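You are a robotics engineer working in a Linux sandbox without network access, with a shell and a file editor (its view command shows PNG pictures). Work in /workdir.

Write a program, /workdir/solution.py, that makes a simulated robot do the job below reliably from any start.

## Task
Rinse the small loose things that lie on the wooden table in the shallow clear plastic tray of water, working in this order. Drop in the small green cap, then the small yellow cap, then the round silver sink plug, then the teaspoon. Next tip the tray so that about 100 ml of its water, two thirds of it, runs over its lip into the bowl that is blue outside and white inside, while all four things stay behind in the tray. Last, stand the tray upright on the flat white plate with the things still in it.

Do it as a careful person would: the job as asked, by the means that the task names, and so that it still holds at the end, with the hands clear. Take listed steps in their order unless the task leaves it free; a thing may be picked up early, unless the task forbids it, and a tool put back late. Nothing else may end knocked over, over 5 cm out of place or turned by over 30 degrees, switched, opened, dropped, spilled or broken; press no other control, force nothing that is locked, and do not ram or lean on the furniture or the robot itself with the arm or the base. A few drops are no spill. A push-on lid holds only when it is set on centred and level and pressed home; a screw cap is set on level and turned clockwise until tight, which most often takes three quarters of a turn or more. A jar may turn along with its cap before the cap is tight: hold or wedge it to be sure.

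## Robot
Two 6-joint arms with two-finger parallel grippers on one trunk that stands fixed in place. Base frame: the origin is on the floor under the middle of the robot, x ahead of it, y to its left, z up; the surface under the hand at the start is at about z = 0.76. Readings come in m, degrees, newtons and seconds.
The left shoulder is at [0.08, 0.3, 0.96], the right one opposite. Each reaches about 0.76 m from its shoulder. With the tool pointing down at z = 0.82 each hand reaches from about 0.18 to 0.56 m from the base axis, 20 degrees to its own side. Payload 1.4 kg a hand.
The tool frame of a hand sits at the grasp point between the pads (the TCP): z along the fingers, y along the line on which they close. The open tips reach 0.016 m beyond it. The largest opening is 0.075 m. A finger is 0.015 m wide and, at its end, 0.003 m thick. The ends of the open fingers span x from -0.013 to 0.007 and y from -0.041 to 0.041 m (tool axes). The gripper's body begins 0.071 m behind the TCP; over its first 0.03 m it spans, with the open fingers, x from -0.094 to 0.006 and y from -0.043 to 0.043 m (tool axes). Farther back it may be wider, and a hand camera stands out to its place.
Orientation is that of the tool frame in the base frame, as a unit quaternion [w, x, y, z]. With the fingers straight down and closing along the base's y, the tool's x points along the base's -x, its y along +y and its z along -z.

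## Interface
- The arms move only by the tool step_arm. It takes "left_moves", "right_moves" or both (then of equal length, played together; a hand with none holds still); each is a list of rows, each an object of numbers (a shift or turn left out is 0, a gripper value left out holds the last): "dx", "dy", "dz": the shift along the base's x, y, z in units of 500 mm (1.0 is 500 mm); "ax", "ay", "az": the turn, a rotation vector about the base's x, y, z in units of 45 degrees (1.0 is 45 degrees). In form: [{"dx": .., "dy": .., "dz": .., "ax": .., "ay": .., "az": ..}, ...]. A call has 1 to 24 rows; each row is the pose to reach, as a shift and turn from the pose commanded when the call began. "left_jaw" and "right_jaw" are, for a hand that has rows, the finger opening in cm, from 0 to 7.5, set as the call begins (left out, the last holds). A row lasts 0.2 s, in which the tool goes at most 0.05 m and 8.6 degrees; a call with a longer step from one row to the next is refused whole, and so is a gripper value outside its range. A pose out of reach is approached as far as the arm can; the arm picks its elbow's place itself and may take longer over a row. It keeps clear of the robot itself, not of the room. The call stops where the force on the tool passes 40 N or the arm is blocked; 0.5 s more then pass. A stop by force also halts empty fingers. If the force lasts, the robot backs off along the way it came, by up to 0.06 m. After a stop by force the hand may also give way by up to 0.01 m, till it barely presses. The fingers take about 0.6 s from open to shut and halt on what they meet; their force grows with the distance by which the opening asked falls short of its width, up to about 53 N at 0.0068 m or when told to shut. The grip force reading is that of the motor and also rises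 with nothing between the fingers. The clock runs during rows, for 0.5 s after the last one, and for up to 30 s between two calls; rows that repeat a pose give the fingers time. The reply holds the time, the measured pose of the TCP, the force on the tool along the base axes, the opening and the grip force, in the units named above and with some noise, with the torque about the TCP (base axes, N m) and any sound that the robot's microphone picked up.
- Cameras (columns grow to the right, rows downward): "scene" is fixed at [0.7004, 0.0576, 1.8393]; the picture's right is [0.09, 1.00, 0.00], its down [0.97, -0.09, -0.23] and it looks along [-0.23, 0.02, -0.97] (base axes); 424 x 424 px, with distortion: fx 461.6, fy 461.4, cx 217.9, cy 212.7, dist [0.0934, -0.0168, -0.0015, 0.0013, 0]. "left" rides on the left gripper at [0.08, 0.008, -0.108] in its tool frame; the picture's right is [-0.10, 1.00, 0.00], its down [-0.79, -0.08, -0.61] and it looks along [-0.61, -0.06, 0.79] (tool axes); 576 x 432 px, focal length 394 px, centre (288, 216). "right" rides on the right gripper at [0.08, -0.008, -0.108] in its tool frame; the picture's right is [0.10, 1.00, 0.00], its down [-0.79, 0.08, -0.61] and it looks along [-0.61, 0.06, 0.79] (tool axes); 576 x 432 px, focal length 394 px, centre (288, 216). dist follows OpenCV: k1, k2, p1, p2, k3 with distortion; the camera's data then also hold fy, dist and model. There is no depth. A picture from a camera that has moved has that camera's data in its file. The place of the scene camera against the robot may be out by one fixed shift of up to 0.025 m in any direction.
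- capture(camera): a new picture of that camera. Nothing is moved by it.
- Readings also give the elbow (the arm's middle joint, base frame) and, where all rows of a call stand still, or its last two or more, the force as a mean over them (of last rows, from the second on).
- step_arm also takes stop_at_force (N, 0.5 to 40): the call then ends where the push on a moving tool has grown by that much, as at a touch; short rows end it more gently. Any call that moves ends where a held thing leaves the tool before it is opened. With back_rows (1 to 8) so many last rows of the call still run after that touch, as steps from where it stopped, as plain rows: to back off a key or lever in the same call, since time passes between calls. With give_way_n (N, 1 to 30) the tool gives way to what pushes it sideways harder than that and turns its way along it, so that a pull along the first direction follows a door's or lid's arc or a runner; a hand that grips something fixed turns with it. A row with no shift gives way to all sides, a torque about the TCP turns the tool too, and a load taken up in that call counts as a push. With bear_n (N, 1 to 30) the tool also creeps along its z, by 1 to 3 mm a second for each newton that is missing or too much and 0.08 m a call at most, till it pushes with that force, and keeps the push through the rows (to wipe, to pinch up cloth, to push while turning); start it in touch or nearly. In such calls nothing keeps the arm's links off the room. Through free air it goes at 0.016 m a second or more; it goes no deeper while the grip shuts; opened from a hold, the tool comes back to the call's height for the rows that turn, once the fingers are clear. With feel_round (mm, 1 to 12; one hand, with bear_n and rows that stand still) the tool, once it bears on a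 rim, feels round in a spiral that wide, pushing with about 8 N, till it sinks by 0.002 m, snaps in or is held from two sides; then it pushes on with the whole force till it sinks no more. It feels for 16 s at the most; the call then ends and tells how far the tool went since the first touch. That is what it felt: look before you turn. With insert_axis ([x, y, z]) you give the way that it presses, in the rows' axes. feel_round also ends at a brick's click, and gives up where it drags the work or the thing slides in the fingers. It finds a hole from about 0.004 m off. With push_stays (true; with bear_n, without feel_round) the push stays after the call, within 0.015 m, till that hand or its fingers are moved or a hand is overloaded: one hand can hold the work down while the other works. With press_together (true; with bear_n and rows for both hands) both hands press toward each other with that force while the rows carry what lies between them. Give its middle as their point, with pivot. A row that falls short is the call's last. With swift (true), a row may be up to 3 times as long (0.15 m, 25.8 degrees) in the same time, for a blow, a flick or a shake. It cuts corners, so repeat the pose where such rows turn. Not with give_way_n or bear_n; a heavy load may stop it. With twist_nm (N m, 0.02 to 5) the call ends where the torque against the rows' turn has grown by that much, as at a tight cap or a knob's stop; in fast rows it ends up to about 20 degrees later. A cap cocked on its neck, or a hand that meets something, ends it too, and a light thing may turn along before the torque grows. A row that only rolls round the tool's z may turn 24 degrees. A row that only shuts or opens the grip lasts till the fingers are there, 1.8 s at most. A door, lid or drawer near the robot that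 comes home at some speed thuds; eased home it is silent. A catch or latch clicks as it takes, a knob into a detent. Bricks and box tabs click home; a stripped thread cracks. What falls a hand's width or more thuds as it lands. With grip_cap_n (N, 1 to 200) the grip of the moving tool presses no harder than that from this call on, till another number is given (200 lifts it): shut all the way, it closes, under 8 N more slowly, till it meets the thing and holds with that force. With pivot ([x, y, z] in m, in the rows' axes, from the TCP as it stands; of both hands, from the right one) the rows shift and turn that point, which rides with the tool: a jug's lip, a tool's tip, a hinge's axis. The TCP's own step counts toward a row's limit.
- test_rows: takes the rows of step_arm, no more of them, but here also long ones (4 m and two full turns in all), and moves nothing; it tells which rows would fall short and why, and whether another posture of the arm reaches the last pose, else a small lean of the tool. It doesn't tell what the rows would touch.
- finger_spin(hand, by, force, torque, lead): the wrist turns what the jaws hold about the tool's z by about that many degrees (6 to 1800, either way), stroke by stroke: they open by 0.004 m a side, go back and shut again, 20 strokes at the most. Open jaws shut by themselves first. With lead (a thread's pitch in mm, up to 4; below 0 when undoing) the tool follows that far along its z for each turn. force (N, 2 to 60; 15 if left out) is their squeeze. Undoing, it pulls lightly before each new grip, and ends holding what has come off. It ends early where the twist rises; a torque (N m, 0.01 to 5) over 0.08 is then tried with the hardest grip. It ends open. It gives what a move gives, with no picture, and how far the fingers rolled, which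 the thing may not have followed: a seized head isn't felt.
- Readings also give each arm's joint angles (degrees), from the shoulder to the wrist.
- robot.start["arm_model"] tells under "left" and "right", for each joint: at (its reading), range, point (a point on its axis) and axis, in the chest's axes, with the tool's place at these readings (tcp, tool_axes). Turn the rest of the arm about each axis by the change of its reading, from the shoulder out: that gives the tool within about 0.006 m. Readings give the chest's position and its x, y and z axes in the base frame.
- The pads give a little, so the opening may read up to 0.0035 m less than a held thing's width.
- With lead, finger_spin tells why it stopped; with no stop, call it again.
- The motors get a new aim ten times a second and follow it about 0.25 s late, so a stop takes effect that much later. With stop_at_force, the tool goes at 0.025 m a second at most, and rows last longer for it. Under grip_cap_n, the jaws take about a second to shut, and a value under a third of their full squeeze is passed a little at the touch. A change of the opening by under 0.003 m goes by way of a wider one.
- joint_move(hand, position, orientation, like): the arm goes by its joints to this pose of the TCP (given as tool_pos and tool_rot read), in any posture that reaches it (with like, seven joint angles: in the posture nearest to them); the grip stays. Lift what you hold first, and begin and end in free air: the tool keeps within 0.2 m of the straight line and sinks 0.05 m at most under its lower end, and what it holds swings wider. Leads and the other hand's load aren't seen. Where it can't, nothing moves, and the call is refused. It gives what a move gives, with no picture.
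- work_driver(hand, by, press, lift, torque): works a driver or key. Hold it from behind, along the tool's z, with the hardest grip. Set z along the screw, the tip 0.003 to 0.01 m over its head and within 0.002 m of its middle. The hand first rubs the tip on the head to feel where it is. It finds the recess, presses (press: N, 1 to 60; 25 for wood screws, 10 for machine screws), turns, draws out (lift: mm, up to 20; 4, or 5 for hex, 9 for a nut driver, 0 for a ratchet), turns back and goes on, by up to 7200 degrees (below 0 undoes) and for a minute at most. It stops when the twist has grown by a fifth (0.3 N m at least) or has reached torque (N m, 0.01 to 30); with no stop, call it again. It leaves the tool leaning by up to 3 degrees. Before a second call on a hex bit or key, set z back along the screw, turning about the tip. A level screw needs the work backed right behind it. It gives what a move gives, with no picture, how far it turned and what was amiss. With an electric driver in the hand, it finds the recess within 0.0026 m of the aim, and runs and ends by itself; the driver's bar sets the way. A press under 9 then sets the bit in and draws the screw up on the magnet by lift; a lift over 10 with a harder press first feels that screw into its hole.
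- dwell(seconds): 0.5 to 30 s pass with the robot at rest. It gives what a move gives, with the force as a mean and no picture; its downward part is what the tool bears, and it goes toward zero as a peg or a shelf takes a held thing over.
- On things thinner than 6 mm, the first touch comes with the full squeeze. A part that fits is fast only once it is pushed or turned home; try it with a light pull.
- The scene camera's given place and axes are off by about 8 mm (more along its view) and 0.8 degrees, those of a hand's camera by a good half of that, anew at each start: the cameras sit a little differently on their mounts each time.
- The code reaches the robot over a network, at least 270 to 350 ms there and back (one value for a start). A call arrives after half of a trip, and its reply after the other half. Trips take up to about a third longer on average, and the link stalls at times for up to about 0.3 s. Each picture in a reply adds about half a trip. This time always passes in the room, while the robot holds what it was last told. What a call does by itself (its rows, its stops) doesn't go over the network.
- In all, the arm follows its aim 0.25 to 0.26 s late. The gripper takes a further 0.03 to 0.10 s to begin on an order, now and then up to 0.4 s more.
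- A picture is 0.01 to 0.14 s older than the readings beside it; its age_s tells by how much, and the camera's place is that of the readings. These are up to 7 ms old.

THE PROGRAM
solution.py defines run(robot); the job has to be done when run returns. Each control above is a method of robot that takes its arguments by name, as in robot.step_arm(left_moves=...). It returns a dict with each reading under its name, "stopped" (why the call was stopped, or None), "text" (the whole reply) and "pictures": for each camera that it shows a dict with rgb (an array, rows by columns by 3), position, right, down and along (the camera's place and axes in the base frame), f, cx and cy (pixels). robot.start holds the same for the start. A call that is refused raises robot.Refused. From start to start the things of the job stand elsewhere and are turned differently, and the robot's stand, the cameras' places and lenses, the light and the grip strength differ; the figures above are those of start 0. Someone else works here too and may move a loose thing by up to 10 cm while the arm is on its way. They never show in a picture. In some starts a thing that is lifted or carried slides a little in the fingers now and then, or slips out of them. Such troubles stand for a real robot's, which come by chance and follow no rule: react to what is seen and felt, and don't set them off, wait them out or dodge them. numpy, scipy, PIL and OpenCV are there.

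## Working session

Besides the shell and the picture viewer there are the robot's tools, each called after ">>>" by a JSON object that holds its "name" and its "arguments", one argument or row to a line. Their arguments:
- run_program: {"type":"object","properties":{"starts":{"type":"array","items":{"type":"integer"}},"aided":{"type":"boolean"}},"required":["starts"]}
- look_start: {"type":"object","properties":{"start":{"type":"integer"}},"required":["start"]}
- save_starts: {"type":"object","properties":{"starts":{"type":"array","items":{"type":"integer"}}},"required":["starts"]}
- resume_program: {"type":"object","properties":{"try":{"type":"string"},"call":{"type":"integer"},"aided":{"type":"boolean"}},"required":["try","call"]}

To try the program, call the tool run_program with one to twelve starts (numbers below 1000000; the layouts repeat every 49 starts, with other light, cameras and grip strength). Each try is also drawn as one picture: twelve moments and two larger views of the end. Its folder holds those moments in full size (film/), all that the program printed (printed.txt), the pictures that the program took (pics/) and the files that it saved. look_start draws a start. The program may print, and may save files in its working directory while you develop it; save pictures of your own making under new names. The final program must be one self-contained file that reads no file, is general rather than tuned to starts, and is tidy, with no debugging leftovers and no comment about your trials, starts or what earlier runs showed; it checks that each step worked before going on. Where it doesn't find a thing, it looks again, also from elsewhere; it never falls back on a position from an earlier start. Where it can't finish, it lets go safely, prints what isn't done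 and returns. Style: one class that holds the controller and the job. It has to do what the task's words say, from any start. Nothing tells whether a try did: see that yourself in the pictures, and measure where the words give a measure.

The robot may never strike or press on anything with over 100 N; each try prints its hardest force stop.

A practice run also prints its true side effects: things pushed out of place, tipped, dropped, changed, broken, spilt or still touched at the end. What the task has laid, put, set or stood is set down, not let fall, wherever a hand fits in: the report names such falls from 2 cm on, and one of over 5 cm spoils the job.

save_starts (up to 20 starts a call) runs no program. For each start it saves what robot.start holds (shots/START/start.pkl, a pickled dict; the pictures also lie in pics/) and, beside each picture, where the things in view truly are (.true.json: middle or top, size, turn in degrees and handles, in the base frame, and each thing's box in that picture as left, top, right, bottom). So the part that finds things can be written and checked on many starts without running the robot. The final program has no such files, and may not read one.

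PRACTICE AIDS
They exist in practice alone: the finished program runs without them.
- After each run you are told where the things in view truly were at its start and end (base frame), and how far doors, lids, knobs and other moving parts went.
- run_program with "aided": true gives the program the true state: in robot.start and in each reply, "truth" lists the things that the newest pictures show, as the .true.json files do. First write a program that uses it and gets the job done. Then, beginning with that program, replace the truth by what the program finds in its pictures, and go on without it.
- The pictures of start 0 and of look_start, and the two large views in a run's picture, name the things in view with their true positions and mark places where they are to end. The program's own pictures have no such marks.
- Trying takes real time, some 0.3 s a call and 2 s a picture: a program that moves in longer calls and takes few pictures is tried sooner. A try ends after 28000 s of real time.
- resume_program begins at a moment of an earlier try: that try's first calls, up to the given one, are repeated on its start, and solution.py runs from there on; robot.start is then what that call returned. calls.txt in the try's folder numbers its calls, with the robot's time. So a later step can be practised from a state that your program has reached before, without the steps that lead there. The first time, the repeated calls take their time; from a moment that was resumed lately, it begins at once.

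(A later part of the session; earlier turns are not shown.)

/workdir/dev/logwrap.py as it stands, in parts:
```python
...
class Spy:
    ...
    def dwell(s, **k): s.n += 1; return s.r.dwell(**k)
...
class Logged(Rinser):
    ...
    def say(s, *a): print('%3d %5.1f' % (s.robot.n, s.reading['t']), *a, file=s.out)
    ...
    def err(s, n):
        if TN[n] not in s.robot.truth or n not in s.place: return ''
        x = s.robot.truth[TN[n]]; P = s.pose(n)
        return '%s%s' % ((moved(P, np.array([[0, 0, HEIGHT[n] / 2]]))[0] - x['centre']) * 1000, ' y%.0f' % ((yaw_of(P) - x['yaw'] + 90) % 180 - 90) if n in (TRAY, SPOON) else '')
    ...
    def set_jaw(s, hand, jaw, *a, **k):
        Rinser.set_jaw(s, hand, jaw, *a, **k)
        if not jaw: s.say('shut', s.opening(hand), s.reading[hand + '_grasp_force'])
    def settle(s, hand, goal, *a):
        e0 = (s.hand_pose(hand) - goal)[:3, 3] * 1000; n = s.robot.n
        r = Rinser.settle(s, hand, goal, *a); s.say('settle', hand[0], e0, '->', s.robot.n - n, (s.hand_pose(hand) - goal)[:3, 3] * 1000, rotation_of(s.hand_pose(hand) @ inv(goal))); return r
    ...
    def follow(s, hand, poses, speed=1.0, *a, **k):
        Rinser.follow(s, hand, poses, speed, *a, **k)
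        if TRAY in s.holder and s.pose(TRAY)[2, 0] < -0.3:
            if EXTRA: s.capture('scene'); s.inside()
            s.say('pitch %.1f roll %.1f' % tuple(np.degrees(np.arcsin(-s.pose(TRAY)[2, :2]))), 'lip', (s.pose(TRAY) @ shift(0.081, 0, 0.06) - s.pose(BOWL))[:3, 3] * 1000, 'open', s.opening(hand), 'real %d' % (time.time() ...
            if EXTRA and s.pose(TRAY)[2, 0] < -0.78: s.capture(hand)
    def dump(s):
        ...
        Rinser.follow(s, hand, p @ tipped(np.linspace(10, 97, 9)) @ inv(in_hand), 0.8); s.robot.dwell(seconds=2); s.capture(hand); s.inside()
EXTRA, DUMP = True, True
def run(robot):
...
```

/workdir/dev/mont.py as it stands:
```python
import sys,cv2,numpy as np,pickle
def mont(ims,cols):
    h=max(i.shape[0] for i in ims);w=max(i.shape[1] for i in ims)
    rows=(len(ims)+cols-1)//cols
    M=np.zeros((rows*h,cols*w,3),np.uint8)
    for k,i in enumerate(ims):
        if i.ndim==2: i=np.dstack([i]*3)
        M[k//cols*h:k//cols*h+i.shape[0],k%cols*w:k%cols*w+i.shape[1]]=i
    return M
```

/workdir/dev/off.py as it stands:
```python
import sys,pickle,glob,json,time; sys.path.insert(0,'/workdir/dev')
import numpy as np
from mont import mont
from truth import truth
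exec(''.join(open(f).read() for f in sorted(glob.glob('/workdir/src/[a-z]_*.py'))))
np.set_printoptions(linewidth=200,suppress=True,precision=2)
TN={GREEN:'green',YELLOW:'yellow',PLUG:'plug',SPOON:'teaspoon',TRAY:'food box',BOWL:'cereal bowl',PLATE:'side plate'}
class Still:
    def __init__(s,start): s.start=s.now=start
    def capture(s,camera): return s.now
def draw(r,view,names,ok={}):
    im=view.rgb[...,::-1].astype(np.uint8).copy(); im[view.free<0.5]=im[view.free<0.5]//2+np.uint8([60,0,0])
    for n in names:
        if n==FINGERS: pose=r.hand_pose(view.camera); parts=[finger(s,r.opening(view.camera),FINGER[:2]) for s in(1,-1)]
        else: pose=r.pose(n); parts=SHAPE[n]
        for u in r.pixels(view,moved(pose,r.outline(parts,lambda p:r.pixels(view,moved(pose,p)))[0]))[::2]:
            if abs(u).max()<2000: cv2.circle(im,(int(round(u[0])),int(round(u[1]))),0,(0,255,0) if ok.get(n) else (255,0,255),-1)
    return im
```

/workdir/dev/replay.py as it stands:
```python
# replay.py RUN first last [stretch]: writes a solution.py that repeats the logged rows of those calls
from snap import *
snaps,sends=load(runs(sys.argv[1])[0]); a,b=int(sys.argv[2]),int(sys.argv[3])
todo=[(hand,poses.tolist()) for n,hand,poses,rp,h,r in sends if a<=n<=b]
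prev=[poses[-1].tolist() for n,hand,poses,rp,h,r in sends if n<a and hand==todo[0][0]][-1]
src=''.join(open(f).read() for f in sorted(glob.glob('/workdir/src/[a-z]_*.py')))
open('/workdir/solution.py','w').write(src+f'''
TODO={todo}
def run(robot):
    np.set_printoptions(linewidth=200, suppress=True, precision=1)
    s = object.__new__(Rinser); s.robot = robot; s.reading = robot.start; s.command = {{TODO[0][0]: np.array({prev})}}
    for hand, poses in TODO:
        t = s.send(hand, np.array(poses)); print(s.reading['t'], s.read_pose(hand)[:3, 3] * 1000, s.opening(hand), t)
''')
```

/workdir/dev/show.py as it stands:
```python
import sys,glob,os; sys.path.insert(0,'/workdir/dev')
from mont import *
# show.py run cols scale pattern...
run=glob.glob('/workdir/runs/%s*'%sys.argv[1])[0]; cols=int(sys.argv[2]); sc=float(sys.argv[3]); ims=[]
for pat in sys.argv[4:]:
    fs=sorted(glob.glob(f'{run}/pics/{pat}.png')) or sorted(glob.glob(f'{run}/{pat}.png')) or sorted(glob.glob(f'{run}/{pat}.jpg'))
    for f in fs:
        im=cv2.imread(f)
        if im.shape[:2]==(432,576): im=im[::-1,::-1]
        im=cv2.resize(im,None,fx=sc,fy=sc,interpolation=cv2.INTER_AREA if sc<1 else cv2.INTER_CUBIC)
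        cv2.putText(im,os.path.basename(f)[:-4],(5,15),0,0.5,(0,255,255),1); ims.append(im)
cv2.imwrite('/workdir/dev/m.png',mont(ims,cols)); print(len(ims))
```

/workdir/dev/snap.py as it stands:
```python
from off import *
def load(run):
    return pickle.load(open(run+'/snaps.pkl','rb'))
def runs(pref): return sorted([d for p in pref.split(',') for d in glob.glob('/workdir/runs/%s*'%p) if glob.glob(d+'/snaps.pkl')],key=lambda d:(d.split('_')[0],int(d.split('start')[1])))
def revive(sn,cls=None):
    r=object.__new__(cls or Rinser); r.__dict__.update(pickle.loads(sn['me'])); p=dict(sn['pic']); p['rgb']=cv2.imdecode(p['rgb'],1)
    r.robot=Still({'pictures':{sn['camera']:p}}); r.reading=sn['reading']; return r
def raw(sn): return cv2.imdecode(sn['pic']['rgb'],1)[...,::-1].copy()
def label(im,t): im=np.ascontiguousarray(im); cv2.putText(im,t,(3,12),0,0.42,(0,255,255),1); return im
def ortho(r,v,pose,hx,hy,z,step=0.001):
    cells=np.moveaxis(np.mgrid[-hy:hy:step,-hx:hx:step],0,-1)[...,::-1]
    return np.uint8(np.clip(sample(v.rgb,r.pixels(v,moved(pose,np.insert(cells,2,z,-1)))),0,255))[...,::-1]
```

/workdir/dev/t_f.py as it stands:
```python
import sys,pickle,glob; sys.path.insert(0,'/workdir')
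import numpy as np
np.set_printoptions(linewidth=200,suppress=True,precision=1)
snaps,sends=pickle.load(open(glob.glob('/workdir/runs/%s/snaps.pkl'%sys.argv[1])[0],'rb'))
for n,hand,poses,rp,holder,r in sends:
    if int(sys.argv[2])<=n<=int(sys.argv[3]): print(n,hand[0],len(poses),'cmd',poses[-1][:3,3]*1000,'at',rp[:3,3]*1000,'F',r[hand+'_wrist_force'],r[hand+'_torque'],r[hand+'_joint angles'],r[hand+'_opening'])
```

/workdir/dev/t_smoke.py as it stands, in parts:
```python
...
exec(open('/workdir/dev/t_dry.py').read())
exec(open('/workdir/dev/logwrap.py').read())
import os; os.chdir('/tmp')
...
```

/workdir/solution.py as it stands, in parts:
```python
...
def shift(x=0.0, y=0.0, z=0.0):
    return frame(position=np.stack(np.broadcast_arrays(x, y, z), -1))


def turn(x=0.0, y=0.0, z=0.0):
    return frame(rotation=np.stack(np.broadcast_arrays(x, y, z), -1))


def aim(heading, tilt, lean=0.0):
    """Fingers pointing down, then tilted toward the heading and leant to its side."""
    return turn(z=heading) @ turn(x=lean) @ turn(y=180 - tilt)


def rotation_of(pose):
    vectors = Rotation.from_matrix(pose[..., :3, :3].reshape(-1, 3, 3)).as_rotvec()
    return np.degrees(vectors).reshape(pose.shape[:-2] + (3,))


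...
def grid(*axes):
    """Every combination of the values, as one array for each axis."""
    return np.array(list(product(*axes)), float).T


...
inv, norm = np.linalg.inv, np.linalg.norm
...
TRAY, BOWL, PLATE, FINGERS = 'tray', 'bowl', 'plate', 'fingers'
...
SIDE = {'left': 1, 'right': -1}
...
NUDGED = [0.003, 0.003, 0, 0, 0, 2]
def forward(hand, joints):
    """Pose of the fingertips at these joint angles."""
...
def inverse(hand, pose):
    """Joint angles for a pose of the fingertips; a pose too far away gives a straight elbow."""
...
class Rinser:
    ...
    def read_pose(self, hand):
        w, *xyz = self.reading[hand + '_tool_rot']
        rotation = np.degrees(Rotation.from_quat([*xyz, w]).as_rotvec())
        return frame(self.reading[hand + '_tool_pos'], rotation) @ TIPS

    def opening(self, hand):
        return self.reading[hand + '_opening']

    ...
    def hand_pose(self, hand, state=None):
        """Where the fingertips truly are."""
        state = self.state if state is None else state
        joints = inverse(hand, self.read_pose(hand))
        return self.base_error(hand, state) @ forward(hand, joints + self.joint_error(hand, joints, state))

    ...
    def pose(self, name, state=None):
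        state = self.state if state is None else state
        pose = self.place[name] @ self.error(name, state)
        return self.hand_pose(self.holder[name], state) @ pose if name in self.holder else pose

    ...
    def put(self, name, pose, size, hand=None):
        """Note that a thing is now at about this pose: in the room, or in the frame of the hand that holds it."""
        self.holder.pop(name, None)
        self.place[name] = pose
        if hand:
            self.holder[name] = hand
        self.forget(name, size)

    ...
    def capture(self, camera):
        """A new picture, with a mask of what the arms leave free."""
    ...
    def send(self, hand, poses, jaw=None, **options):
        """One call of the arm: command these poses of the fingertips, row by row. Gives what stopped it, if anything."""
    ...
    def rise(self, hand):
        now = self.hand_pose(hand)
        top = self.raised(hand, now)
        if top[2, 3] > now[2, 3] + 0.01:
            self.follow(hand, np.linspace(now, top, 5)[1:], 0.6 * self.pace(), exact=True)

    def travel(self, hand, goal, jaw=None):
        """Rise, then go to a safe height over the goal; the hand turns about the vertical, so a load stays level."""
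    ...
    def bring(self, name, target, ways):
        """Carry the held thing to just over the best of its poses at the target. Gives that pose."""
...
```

View /workdir/dev/m.png

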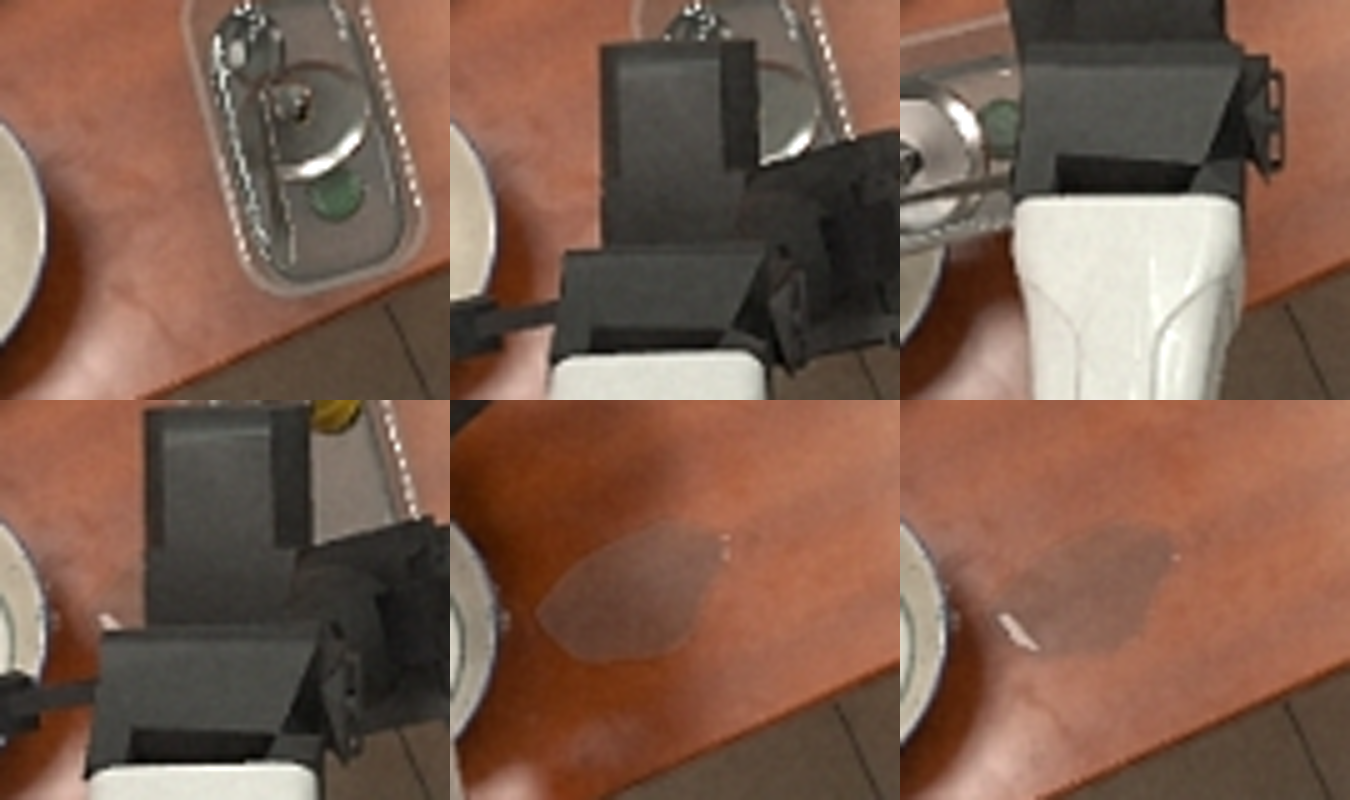

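```bash
cd /workdir/dev && python3 replay.py 014_start10 114 121 && cat >> ../solution.py <<'E'
    robot.capture(camera='right'); robot.capture(camera='left'); robot.dwell(seconds=2)
E
```

```text
(no output)
```

>>> {"name": "resume_program", "arguments": {
  "try": "014_start10",
  "call": 113
}}

```text
start 10: the program ran to its end; ended at 259 s after 10 calls; force stops 0; side effects: food box tipped; food box is still touched; picture: runs/021_start10/film.png
truly, at the start (base frame, m): lid middle [0.67, -0.11, 0.765], turned -180.0 degrees; food box top [0.552, 0.081, 0.764], turned 171.0 degrees; lid middle [0.57, -0.11, 0.766], turned -180.0 degrees; plug middle [0.516, -0.212, 0.773], turned -50.0 degrees; teaspoon middle [0.674, -0.293, 0.767], turned -97.0 degrees; food box middle [0.552, 0.081, 0.79], turned 171.0 degrees; cereal bowl middle [0.578, 0.276, 0.794], turned -102.0 degrees; side plate middle [0.78, 0.23, 0.77], turned -180.0 degrees; rice cake pack middle [0.8, -0.2, 0.784], turned -175.0 degrees
truly, at the end (base frame, m): lid middle [0.593, 0.201, 0.9], turned -2.0 degrees; food box top [0.568, 0.182, 0.921], turned -104.0 degrees; lid middle [0.592, 0.211, 0.901], turned 7.0 degrees; plug middle [0.572, 0.239, 0.902], turned -87.0 degrees; teaspoon middle [0.547, 0.223, 0.934], turned 4.0 degrees; food box middle [0.571, 0.203, 0.937], turned -104.0 degrees; cereal bowl middle [0.578, 0.276, 0.794], turned -102.0 degrees; side plate middle [0.78, 0.23, 0.77], turned -180.0 degrees; ginger root middle [0.81, 0.05, 0.774], turned -110.0 degrees; film tail middle [0.79, -0.088, 0.771], turned to -0.0 degrees (shut 0.0, open -110.0)
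truly, parts that move: film tail turns from 0 (shut) to -110 (open) degrees: -0 at the start, -0 to -0 on the way, -0 at the end
231.4 [477.8  81.8 814.2] 0.0068 None
234.0 [478.3  82.5 891.6] 0.0068 None
238.2 [531.2  95.  908.7] 0.0068 None
242.4 [558.4 115.5 910.6] 0.0068 None
246.4 [561.  125.8 946.7] 0.0068 None
250.7 [561.7 144.6 976.1] 0.0065 None
254.9 [ 564.   165.2 1006.1] 0.0065 None
```

```bash
cd /workdir/dev && python3 replay.py 014_start10 114 121 && python3 - <<'E'
s=open('../solution.py').read()
i=s.index("    for hand, poses in TODO:")
s=s[:i]+'''    s.command['right'] = s.read_pose('right')
    q0 = inverse('right', s.command['right']); q1 = inverse('right', shift(0.40, 0.13, 0.91) @ aim(35, 28))
    s.send('right', forward('right', np.linspace(q0, q1, 20)[1:]))
    for hand, poses in TODO[:5]: s.send(hand, np.array(poses))
    robot.capture(camera='right')
    for hand, poses in TODO[5:]:
        for a, b in ((0, 6), (6, 8), (8, 10), (10, 17)):
            s.send(hand, np.array(poses)[a:b]); robot.capture(camera='right')
    for i in range(3): robot.capture(camera='right')
'''
open('../solution.py','w').write(s)
E
```

```text
(no output)
```

>>> {"name": "resume_program", "arguments": {
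  "try": "014_start10",
  "call": 113
}}

```text
start 10: the program crashed; ended at 235 s after 4 calls; force stops 0; side effects: food box is still touched; picture: runs/022_start10/film.png
truly, at the start (base frame, m): lid middle [0.67, -0.11, 0.765], turned -180.0 degrees; food box top [0.552, 0.081, 0.764], turned 171.0 degrees; lid middle [0.57, -0.11, 0.766], turned -180.0 degrees; plug middle [0.516, -0.212, 0.773], turned -50.0 degrees; teaspoon middle [0.674, -0.293, 0.767], turned -97.0 degrees; food box middle [0.552, 0.081, 0.79], turned 171.0 degrees; cereal bowl middle [0.578, 0.276, 0.794], turned -102.0 degrees; side plate middle [0.78, 0.23, 0.77], turned -180.0 degrees; rice cake pack middle [0.8, -0.2, 0.784], turned -175.0 degrees
truly, at the end (base frame, m): food box top [0.552, 0.08, 0.764], turned 170.0 degrees; plug middle [0.564, 0.08, 0.791], turned -29.0 degrees; teaspoon middle [0.558, 0.098, 0.789], turned -17.0 degrees; food box middle [0.552, 0.08, 0.791], turned 170.0 degrees; cereal bowl middle [0.578, 0.276, 0.794], turned -102.0 degrees; side plate middle [0.78, 0.23, 0.77], turned -180.0 degrees; ginger root middle [0.81, 0.05, 0.774], turned -110.0 degrees; film tail middle [0.79, -0.088, 0.771], turned to -0.0 degrees (shut 0.0, open -110.0); rice cake pack middle [0.8, -0.2, 0.784], turned -175.0 degrees
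truly, parts that move: film tail turns from 0 (shut) to -110 (open) degrees: -0 at the start, -0 to -0 on the way, -0 at the end
Traceback (most recent call last):
  File "solution.py", line 935, in run
    for hand, poses in TODO[:5]: s.send(hand, np.array(poses))
                                 ~~~~~~^^^^^^^^^^^^^^^^^^^^^^^
  File "solution.py", line 598, in send
    self.reading = self.robot.step_arm(**options)
                   ~~~~~~~~~~~~~~~~~~~^^^^^^^^^^^
Refused: row 1 steps farther than a row can; nothing moved
```

```bash
cd /workdir && python3 dev/show.py 022 4 0.65 '1[3-9]?_right'; ls runs/022*/pics | tail -30 | tr '\n' ' '
```

```text
Traceback (most recent call last):
  File "/workdir/dev/show.py", line 12, in <module>
    cv2.imwrite('/workdir/dev/m.png',mont(ims,cols)); print(len(ims))
                                     ~~~~^^^^^^^^^^
  File "/workdir/dev/mont.py", line 3, in mont
    h=max(i.shape[0] for i in ims);w=max(i.shape[1] for i in ims)
ValueError: max() iterable argument is empty
ls: cannot access 'runs/022*/pics': No such file or directory
```

View /workdir/dev/m.png

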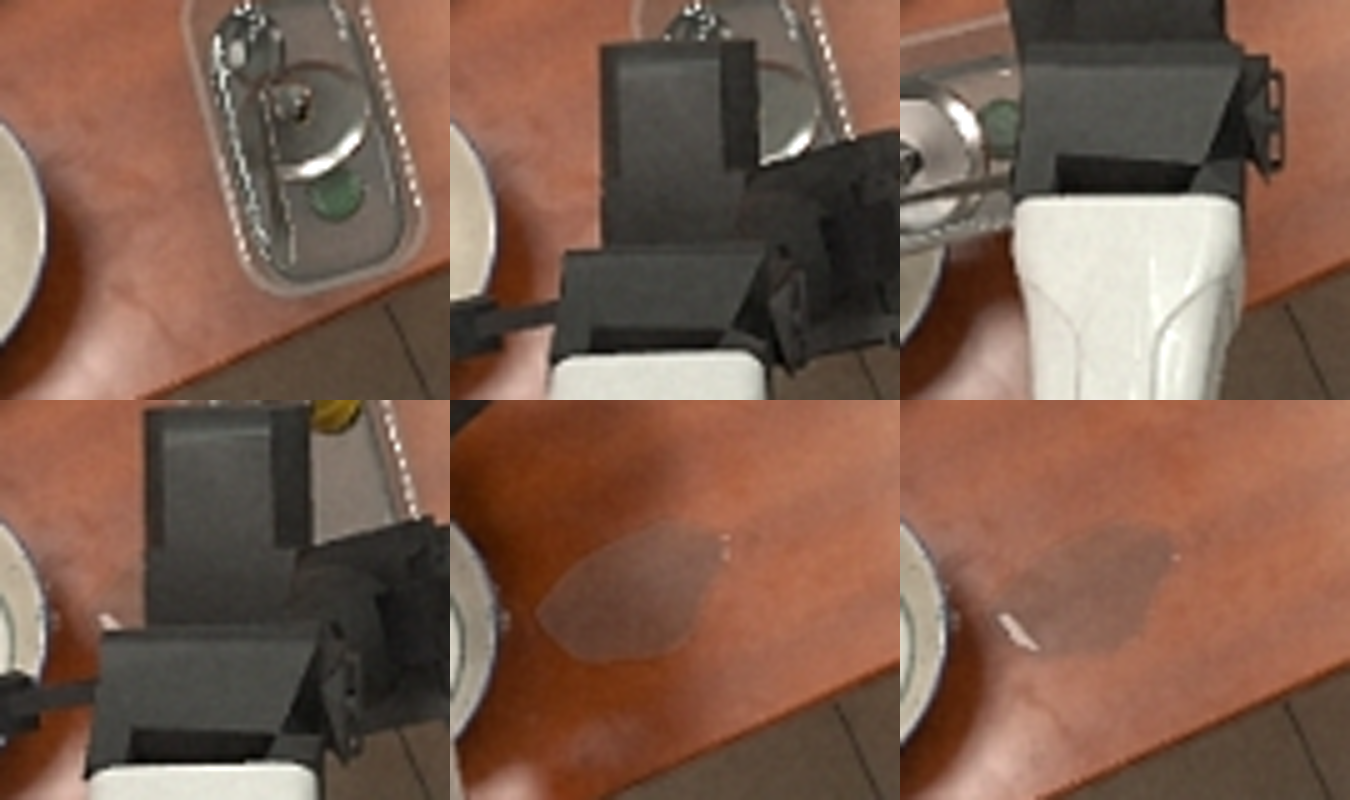

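```bash
cd /workdir/dev && python3 replay.py 014_start10 114 121 && python3 - <<'E'
s=open('../solution.py').read()
i=s.index("    for hand, poses in TODO:")
s=s[:i]+'''    s.command['right'] = s.read_pose('right')
    for hand, poses in TODO[:5]: s.send(hand, np.array(poses))
    q0 = inverse('right', s.command['right']); q1 = inverse('right', shift(0.38, 0.12, 0.86) @ aim(35, 38))
    print(q1, s.send('right', forward('right', np.linspace(q0, q1, 20)[1:])), s.read_pose('right')[:3, 3] * 1000)
    robot.capture(camera='right')
    for hand, poses in TODO[5:]:
        for a, b in ((0, 6), (6, 8), (8, 10), (10, 17)):
            t = s.send(hand, np.array(poses)[a:b]); s.command[hand] = np.array(poses)[a:b][-1]; robot.capture(camera='right')
    print(t)
    for i in range(3): robot.capture(camera='right')
'''
open('../solution.py','w').write(s)
E
```

```text
(no output)
```

>>> {"name": "resume_program", "arguments": {
  "try": "014_start10",
  "call": 113
}}

```text
start 10: the program ran to its end; ended at 270 s after 26 calls; force stops 0; side effects: food box tipped; spilled 5 ml or g; food box is still touched; something was spilt; picture: runs/023_start10/film.png
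truly, at the start (base frame, m): lid middle [0.67, -0.11, 0.765], turned -180.0 degrees; food box top [0.552, 0.081, 0.764], turned 171.0 degrees; lid middle [0.57, -0.11, 0.766], turned -180.0 degrees; plug middle [0.516, -0.212, 0.773], turned -50.0 degrees; teaspoon middle [0.674, -0.293, 0.767], turned -97.0 degrees; food box middle [0.552, 0.081, 0.79], turned 171.0 degrees; cereal bowl middle [0.578, 0.276, 0.794], turned -102.0 degrees; side plate middle [0.78, 0.23, 0.77], turned -180.0 degrees; rice cake pack middle [0.8, -0.2, 0.784], turned -175.0 degrees
truly, at the end (base frame, m): food box top [0.568, 0.182, 0.92], turned -104.0 degrees; plug middle [0.569, 0.24, 0.898], turned -87.0 degrees; teaspoon middle [0.546, 0.223, 0.934], turned 5.0 degrees; food box middle [0.571, 0.203, 0.936], turned -104.0 degrees; cereal bowl middle [0.578, 0.276, 0.794], turned -102.0 degrees; side plate middle [0.78, 0.23, 0.77], turned -180.0 degrees; ginger root middle [0.81, 0.05, 0.774], turned -110.0 degrees; film tail middle [0.79, -0.088, 0.771], turned to -0.0 degrees (shut 0.0, open -110.0)
truly, parts that move: film tail turns from 0 (shut) to -110 (open) degrees: -0 at the start, -0 to -0 on the way, -0 at the end
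[55.5 36.5 86.7 20.6 12.4 16.4] None [375.7 116.3 863.5]
None
```

```bash
cd /workdir && python3 dev/show.py 023 4 0.65 '*_right'
```

```text
12
```

View /workdir/dev/m.png

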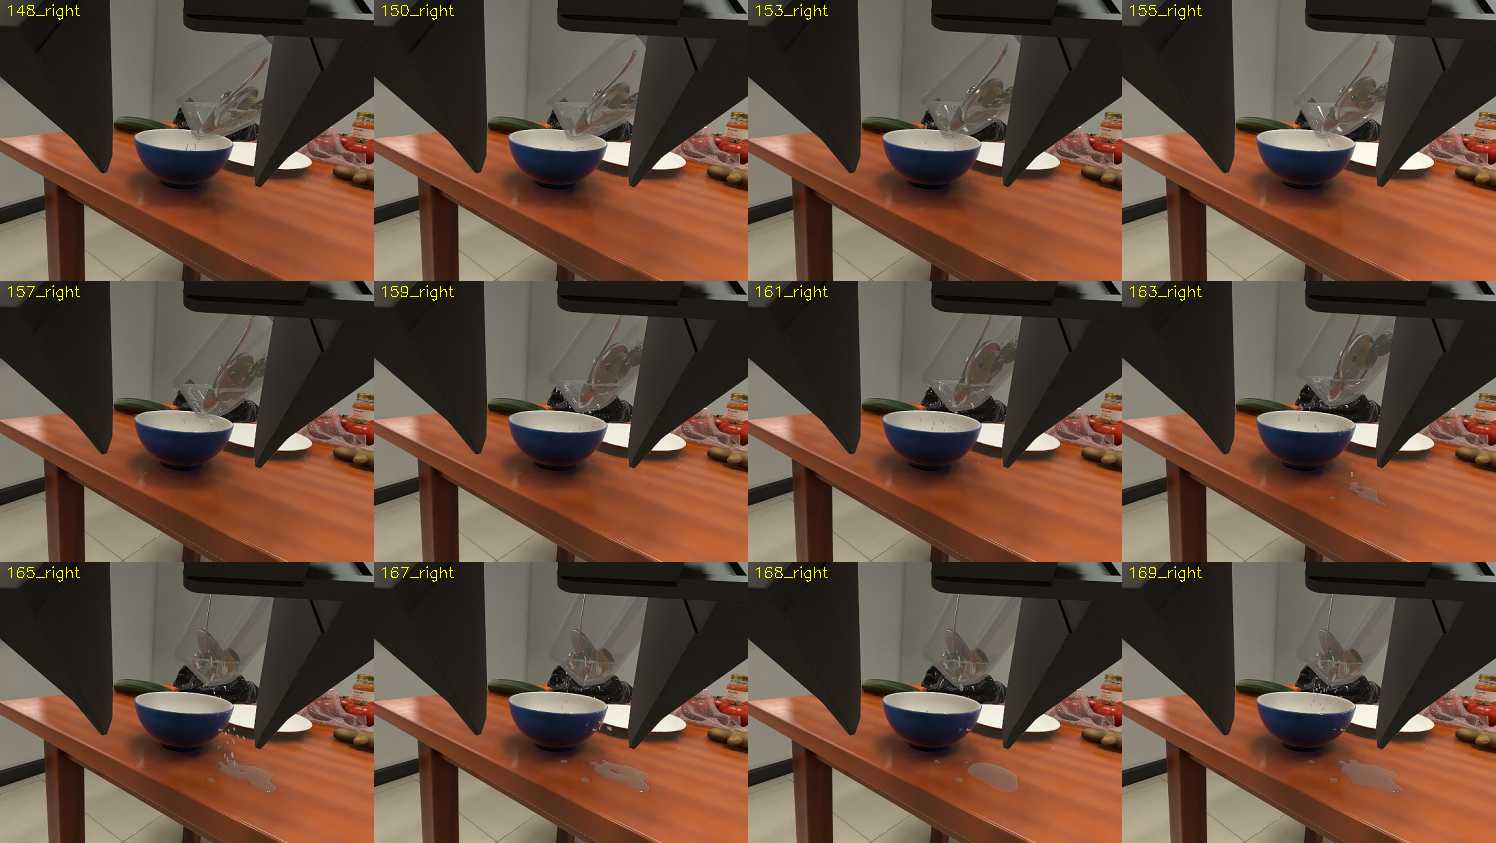

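```bash
cd /workdir && python3 - <<'E'
import cv2,glob,numpy as np
fs=sorted(glob.glob('runs/023_start10/pics/*right.png'))
ims=[cv2.resize(cv2.imread(f)[::-1,::-1][110:300,195:415],None,fx=2.2,fy=2.2,interpolation=cv2.INTER_CUBIC) for f in fs]
ims=[ims[i] for i in (0,2,3,5,6,7,8,9,11)]
cv2.imwrite('dev/m.png',np.vstack([np.hstack(ims[i:i+3]) for i in (0,3,6)]))
E
```

```text
(no output)
```

View /workdir/dev/m.png

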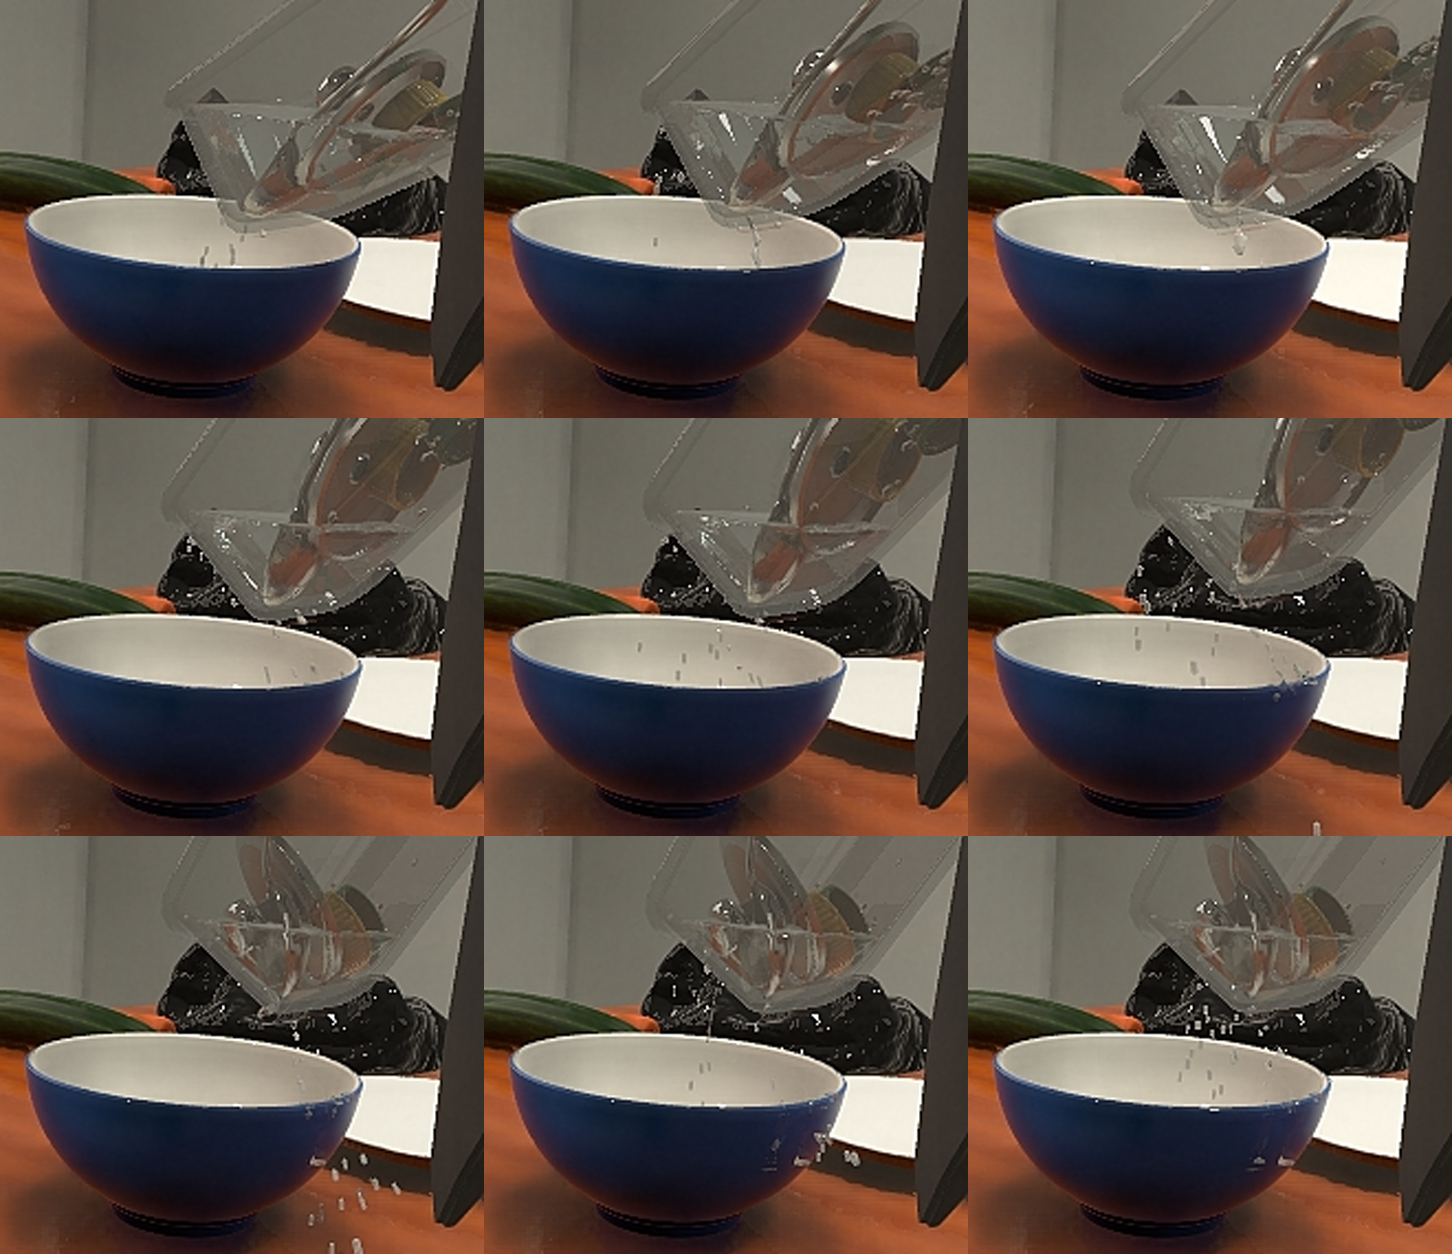

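```bash
cd /workdir/dev && python3 t_f.py 014_start39 126 148 | cut -c1-175; grep -A1 "^13[89].*look\|^142.*look\|^152.*look" ../runs/014_start39/out.txt | cut -c1-200;  python3 replay.py 014_start19 109 114 && python3 - <<'E'
s=open('../solution.py').read()
i=s.index("    for hand, poses in TODO:")
s=s[:i]+'''    for k, (hand, poses) in enumerate(TODO):
        t = s.send(hand, np.array(poses), *{1: [0.012], 2: [0]}.get(k, []), **({'grip_cap_n': 200} if k == 2 else {})); print(s.reading['t'], s.read_pose(hand)[:3, 3] * 1000, s.opening(hand), t)
        if k > 1: robot.capture(camera=hand)
'''
open('../solution.py','w').write(s)
E
```

```text
126 l 3 cmd [493.9 -66.6 781. ] at [498.8 -66.5 789.8] F [-1.7, 1.2, 1.7] [0.06, 0.07, 0.04] [39.1, 53.0, 0.0, 73.2, 20.5, 79.1, -34.6] 0.0116
127 l 5 cmd [493.9 -66.6 781. ] at [499.3 -66.8 789.9] F [0.8, 0.4, 2.1] [0.06, 0.12, 0.03] [39.1, 53.0, 0.0, 73.2, 20.4, 79.2, -34.5] 0.0066
128 l 11 cmd [516.  -76.3 832.8] at [498.8 -64.7 797.2] F [1.3, -1.1, -4.7] [-0.02, 0.15, -0.02] [39.0, 52.6, 0.0, 71.8, 23.0, 79.3, -34.4] 0.0066
129 l 10 cmd [514.  -74.1 913.7] at [500.4 -64.7 878.6] F [-0.2, 0.6, -5.6] [-0.07, 0.16, 0.0] [38.8, 48.0, 0.0, 61.0, 38.5, 79.2, -34.4] 0.0068
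130 l 16 cmd [446.9   7.2 905.8] at [439.7   7.7 886.4] F [3.7, -4.6, -2.6] [-0.22, 0.15, -0.07] [43.1, 28.8, 0.0, 91.2, 29.0, 105.6, 2.5] 0.0066
132 l 17 cmd [448.5  10.4 954.8] at [438.6  14.7 930.5] F [-0.9, 0.3, -5.6] [-0.18, 0.03, 0.0] [30.3, 23.6, 0.0, 89.9, 33.0, 74.2, 8.7] 0.0066
133 l 18 cmd [455.3  23.7 981.8] at [448.9  27.7 962.4] F [2.1, -0.5, -4.0] [-0.07, 0.08, 0.03] [23.3, 22.5, 0.0, 88.8, 33.1, 60.2, 11.0] 0.0066
134 l 18 cmd [462.4  41.2 999.2] at [459.3  44.9 988.9] F [-4.1, 0.1, -3.4] [-0.01, 0.01, 0.01] [16.8, 24.1, 0.0, 85.2, 35.6, 47.3, 13.0] 0.0064
136 l 23 cmd [445.9   7.6 905.8] at [440.7   8.8 900.4] F [-1.3, 2.0, -1.6] [-0.17, 0.12, 0.01] [43.1, 26.9, 0.0, 91.3, 29.4, 106.3, 3.0] 0.0064
137 l 16 cmd [514.8 -74.8 904.9] at [505.6 -70.6 893.8] F [-6.1, 4.1, -3.6] [-0.09, 0.13, 0.07] [39.0, 46.5, 0.0, 61.6, 36.4, 79.6, -33.8] 0.0064
140 l 18 cmd [669.5 145.5 894.9] at [650.5 147.4 858.9] F [8.9, -2.1, -2.8] [0.04, 0.42, 0.08] [11.4, 71.8, 0.0, 19.5, 62.0, 67.4, -58.2] 0.0064
141 l 4 cmd [681.  144.5 872.6] at [672.6 144.1 866.8] F [-16.2, 2.0, -3.4] [-0.09, 0.05, 0.08] [11.2, 62.8, 0.0, 39.2, 43.5, 66.8, -60.0] 0.0064
143 l 9 cmd [670.2 146.5 807.6] at [660.7 147.6 803.2] F [-0.7, -0.3, 1.1] [0.0, 0.21, 0.03] [11.0, 68.7, 0.0, 39.4, 43.2, 66.5, -59.9] 0.0064
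144 l 4 cmd [662.3 146.1 796.7] at [662.9 145.4 801.1] F [3.8, -0.2, 0.9] [-0.12, 0.19, -0.05] [11.2, 68.1, 0.0, 41.4, 40.7, 66.6, -59.3] 0.0064
145 l 3 cmd [662.3 146.1 796.7] at [666.  146.2 803.2] F [-2.4, 0.5, 0.3] [-0.04, 0.04, 0.01] [11.2, 68.5, 0.0, 40.5, 40.7, 66.9, -59.3] 0.0104
146 l 3 cmd [662.3 146.1 796.7] at [665.8 146.1 802.4] F [0.4, -0.1, 0.7] [0.01, 0.03, -0.03] [11.2, 68.3, 0.0, 41.1, 40.4, 66.9, -59.3] 0.0144
147 l 3 cmd [662.3 146.1 796.7] at [666.  146.2 802.3] F [-1.4, 0.3, 1.1] [-0.02, -0.03, 0.01] [11.2, 68.4, 0.0, 40.9, 40.4, 66.9, -59.3] 0.0184
148 l 4 cmd [662.3 146.1 796.7] at [666.  146.3 802.2] F [-2.4, -0.2, 0.7] [0.01, -0.03, -0.04] [11.2, 68.4, 0.0, 40.8, 40.5, 66.9, -59.3] 0.0304
138 307.1 look scene bow99 pla99
138 307.1    tray [0.565, -0.048, 0.895] yaw -160.0 tilt 2 | gr[-39.  -3.  11.] t8 ye[54. -1. 12.] t2 pl[ 5.  0. 23.] t9 te[ 2. 14. 24.] t2 y-2
--
139 307.1 look scene bow99 pla99
139 307.1    tray [0.565, -0.048, 0.895] yaw -160.0 tilt 2 | gr[-39.  -3.  10.] t8 ye[54. -1. 12.] t2 pl[ 5.  0. 23.] t9 te[ 2. 14. 24.] t2 y-2
--
142 314.8 look scene bow99 pla99
142 314.8    tray [0.722, 0.174, 0.861] yaw -160.0 tilt 8 | gr[-37.  -2.   5.] t3 ye[55.  0. 17.] t8 pl[ 5.  0. 23.] t4 te[ 2. 14. 23.] t8 y-2
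--
152 333.6 look scene bow99 pla99
152 333.6    tray [0.725, 0.176, 0.8] yaw -160.0 tilt 3 | gr[40.  2. 10.] t3 ye[-53.  -1.   7.] t3 pl[-4. -1. 22.] t13 te[ -1. -15.  23.] t6 y179
```

>>> {"name": "resume_program", "arguments": {
  "try": "014_start19",
  "call": 108
}}

```text
start 19: the program ran to its end; ended at 243 s after 10 calls; force stops 0; side effects: spilled 30 ml or g; cereal bowl was pushed out of place; food box is still touched; something was spilt; picture: runs/024_start19/film.png
truly, at the start (base frame, m): lid middle [0.52, -0.06, 0.765], turned -180.0 degrees; food box top [0.544, 0.069, 0.764], turned 86.0 degrees; lid middle [0.42, -0.06, 0.766], turned -180.0 degrees; plug middle [0.377, -0.173, 0.773], turned 75.0 degrees; teaspoon middle [0.472, -0.245, 0.767], turned 80.0 degrees; food box middle [0.544, 0.069, 0.79], turned 86.0 degrees; cereal bowl middle [0.408, 0.254, 0.794], turned 93.0 degrees; side plate middle [0.63, 0.28, 0.77], turned -180.0 degrees; rice cake pack middle [0.65, -0.15, 0.784], turned -175.0 degrees; carrot middle [0.67, -0.42, 0.778], turned -80.0 degrees; ginger root middle [0.66, 0.1, 0.774], turned -110.0 degrees; film tail middle [0.64, -0.038, 0.771], turned to -0.0 degrees (shut 0.0, open -110.0); cucumber middle [0.62, 0.605, 0.783], turned -88.0 degrees; onion middle [0.811, -0.314, 0.799], turned -70.0 degrees; tomato middle [0.816, 0.194, 0.785], turned -79.0 degrees
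truly, at the end (base frame, m): food box top [0.436, 0.361, 0.803], turned 79.0 degrees; plug middle [0.426, 0.316, 0.811], turned -18.0 degrees; teaspoon middle [0.447, 0.337, 0.822], turned 70.0 degrees; food box middle [0.435, 0.347, 0.825], turned 79.0 degrees; cereal bowl middle [0.315, 0.308, 0.794], turned 169.0 degrees; side plate middle [0.63, 0.28, 0.77], turned -180.0 degrees; cucumber middle [0.62, 0.605, 0.783], turned -88.0 degrees; carrot middle [0.69, 0.64, 0.776], turned -86.0 degrees; ginger root middle [0.66, 0.1, 0.774], turned -110.0 degrees; black plastic bag middle [0.84, 0.501, 0.79]; tomato middle [0.816, 0.194, 0.785], turned -79.0 degrees
truly, parts that move: film tail turns from 0 (shut) to -110 (open) degrees: -0 at the start, -0 to -0 on the way, -0 at the end
226.8 [550.4 138.9 800.3] 0.0307 None
229.2 [549.2 138.2 797.2] 0.0117 None
231.3 [549.7 138.9 796.9] 0.0072 None
234.2 [548.3 139.4 808.3] 0.0072 None
237.3 [545.1 140.7 882.5] 0.0072 None
242.4 [436.5 401.4 888.9] 0.0083 None
```

```bash
cd /workdir && python3 dev/show.py 024 2 1 '*_left'
```

```text
4
```

View /workdir/dev/m.png

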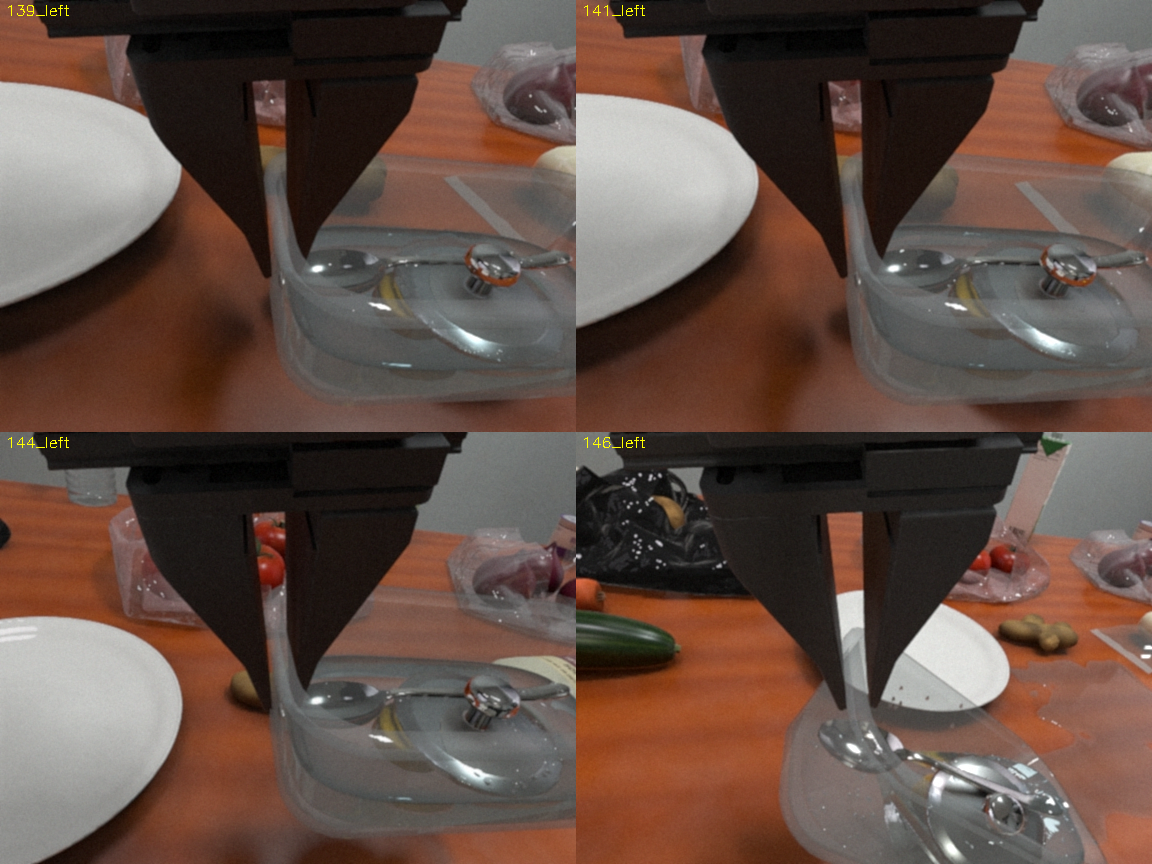

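```bash
cd /workdir/dev && cat > from_snap.py <<'E'
# from_snap.py RUN call < body : writes a logged solution.py that takes up the state saved at that capture and runs the body
from snap import *
import base64,textwrap
snaps,sends=load(runs(sys.argv[1])[0]); sn=[x for x in snaps if x['n']==int(sys.argv[2])][0]
src=''.join(open(f).read() for f in sorted(glob.glob('/workdir/src/[a-z]_*.py')))+open('/workdir/dev/logwrap.py').read().replace('EXTRA, DUMP = True, True','EXTRA, DUMP = False, False')
me=dict(pickle.loads(snaps[0]['me']),**pickle.loads(sn['me']))
open('/workdir/solution.py','w').write(src+f'''
import base64
def run(robot):
    start = robot.start; robot.start = dict(start, pictures={{h: dict(right=[1, 0, 0], down=[0, 1, 0], along=[0, 0, 1], position=[0, 0, 0]) for h in SIDE}})
    s = Logged(robot); s.robot.n = {sn['n']}; s.robot.truth = {sn['truth']!r}
    s.__dict__.update(pickle.loads(base64.b64decode({base64.b64encode(pickle.dumps(me))!r})))
    try:
{textwrap.indent(sys.stdin.read(),' '*8)}
    finally:
        pickle.dump((s.snaps, s.sends), open('snaps.pkl', 'wb'))
''')
E
python3 from_snap.py 014_start19 108 <<'E'
hand='left'; D=0.037
now=s.hand_pose(hand)
P=min((s.pose(TRAY)@turn(z=y) for y in (0,180)),key=lambda P:(inv(P)@now)[0,3])
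heading,tilt=grid([-90,90],[0,15,28,36,44])
G=shift(-0.078,0,0.06)@turn(y=-11)@turn(z=heading)@shift((tilt-15)*0.0004,0,-D)@aim(0,tilt)
k=norm(rotation_of(inv(P@G)@now),axis=1).argmin(); print(heading[k],tilt[k])
s.settle(hand,P@G[k]); s.set_jaw(hand,0.012); s.set_jaw(hand,0,5,grip_cap_n=200)
s.taken_at=s.hand_pose(hand); x,_,z=(inv(s.taken_at)@P@G[k])[:3,3]
s.put(TRAY,shift(x,0,z)@inv(G[k]),NUDGED,hand); s.bearing=True
s.follow(hand,shift(z=0.015)@s.taken_at,0.2); s.rise(hand); s.capture(hand)
s.bring(TRAY,BOWL,s.pour_poses); s.capture(hand); s.say(s.opening(hand))
for i in range(2):
    s.travel(hand,s.taken_at); s.capture(hand); s.say(s.opening(hand),s.err(TRAY))
    s.bring(TRAY,BOWL,s.pour_poses); s.capture(hand); s.say(s.opening(hand))
E
```

```text
(no output)
```

>>> {"name": "resume_program", "arguments": {
  "try": "014_start19",
  "call": 108,
  "aided": true
}}

```text
start 19: the program ran to its end; ended at 266 s after 19 calls; force stops 0; side effects: food box is still touched; picture: runs/025_start19/film.png
truly, at the start (base frame, m): lid middle [0.52, -0.06, 0.765], turned -180.0 degrees; food box top [0.544, 0.069, 0.764], turned 86.0 degrees; lid middle [0.42, -0.06, 0.766], turned -180.0 degrees; plug middle [0.377, -0.173, 0.773], turned 75.0 degrees; teaspoon middle [0.472, -0.245, 0.767], turned 80.0 degrees; food box middle [0.544, 0.069, 0.79], turned 86.0 degrees; cereal bowl middle [0.408, 0.254, 0.794], turned 93.0 degrees; side plate middle [0.63, 0.28, 0.77], turned -180.0 degrees; rice cake pack middle [0.65, -0.15, 0.784], turned -175.0 degrees; carrot middle [0.67, -0.42, 0.778], turned -80.0 degrees; ginger root middle [0.66, 0.1, 0.774], turned -110.0 degrees; film tail middle [0.64, -0.038, 0.771], turned to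 -0.0 degrees (shut 0.0, open -110.0); cucumber middle [0.62, 0.605, 0.783], turned -88.0 degrees; onion middle [0.811, -0.314, 0.799], turned -70.0 degrees; tomato middle [0.816, 0.194, 0.785], turned -79.0 degrees
truly, at the end (base frame, m): food box top [0.433, 0.331, 0.854], turned 86.0 degrees; plug middle [0.432, 0.31, 0.879], turned 29.0 degrees; teaspoon middle [0.448, 0.328, 0.874], turned 85.0 degrees; food box middle [0.434, 0.331, 0.88], turned 86.0 degrees; cereal bowl middle [0.408, 0.254, 0.794], turned 93.0 degrees; side plate middle [0.63, 0.28, 0.77], turned -180.0 degrees; cucumber middle [0.62, 0.605, 0.783], turned -88.0 degrees; carrot middle [0.69, 0.64, 0.776], turned -86.0 degrees; ginger root middle [0.66, 0.1, 0.774], turned -110.0 degrees; black plastic bag middle [0.84, 0.501, 0.79]; tomato middle [0.816, 0.194, 0.785], turned -79.0 degrees
truly, parts that move: film tail turns from 0 (shut) to -110 (open) degrees: -0 at the start, -0 to -0 on the way, -0 at the end
90.0 15.0
```

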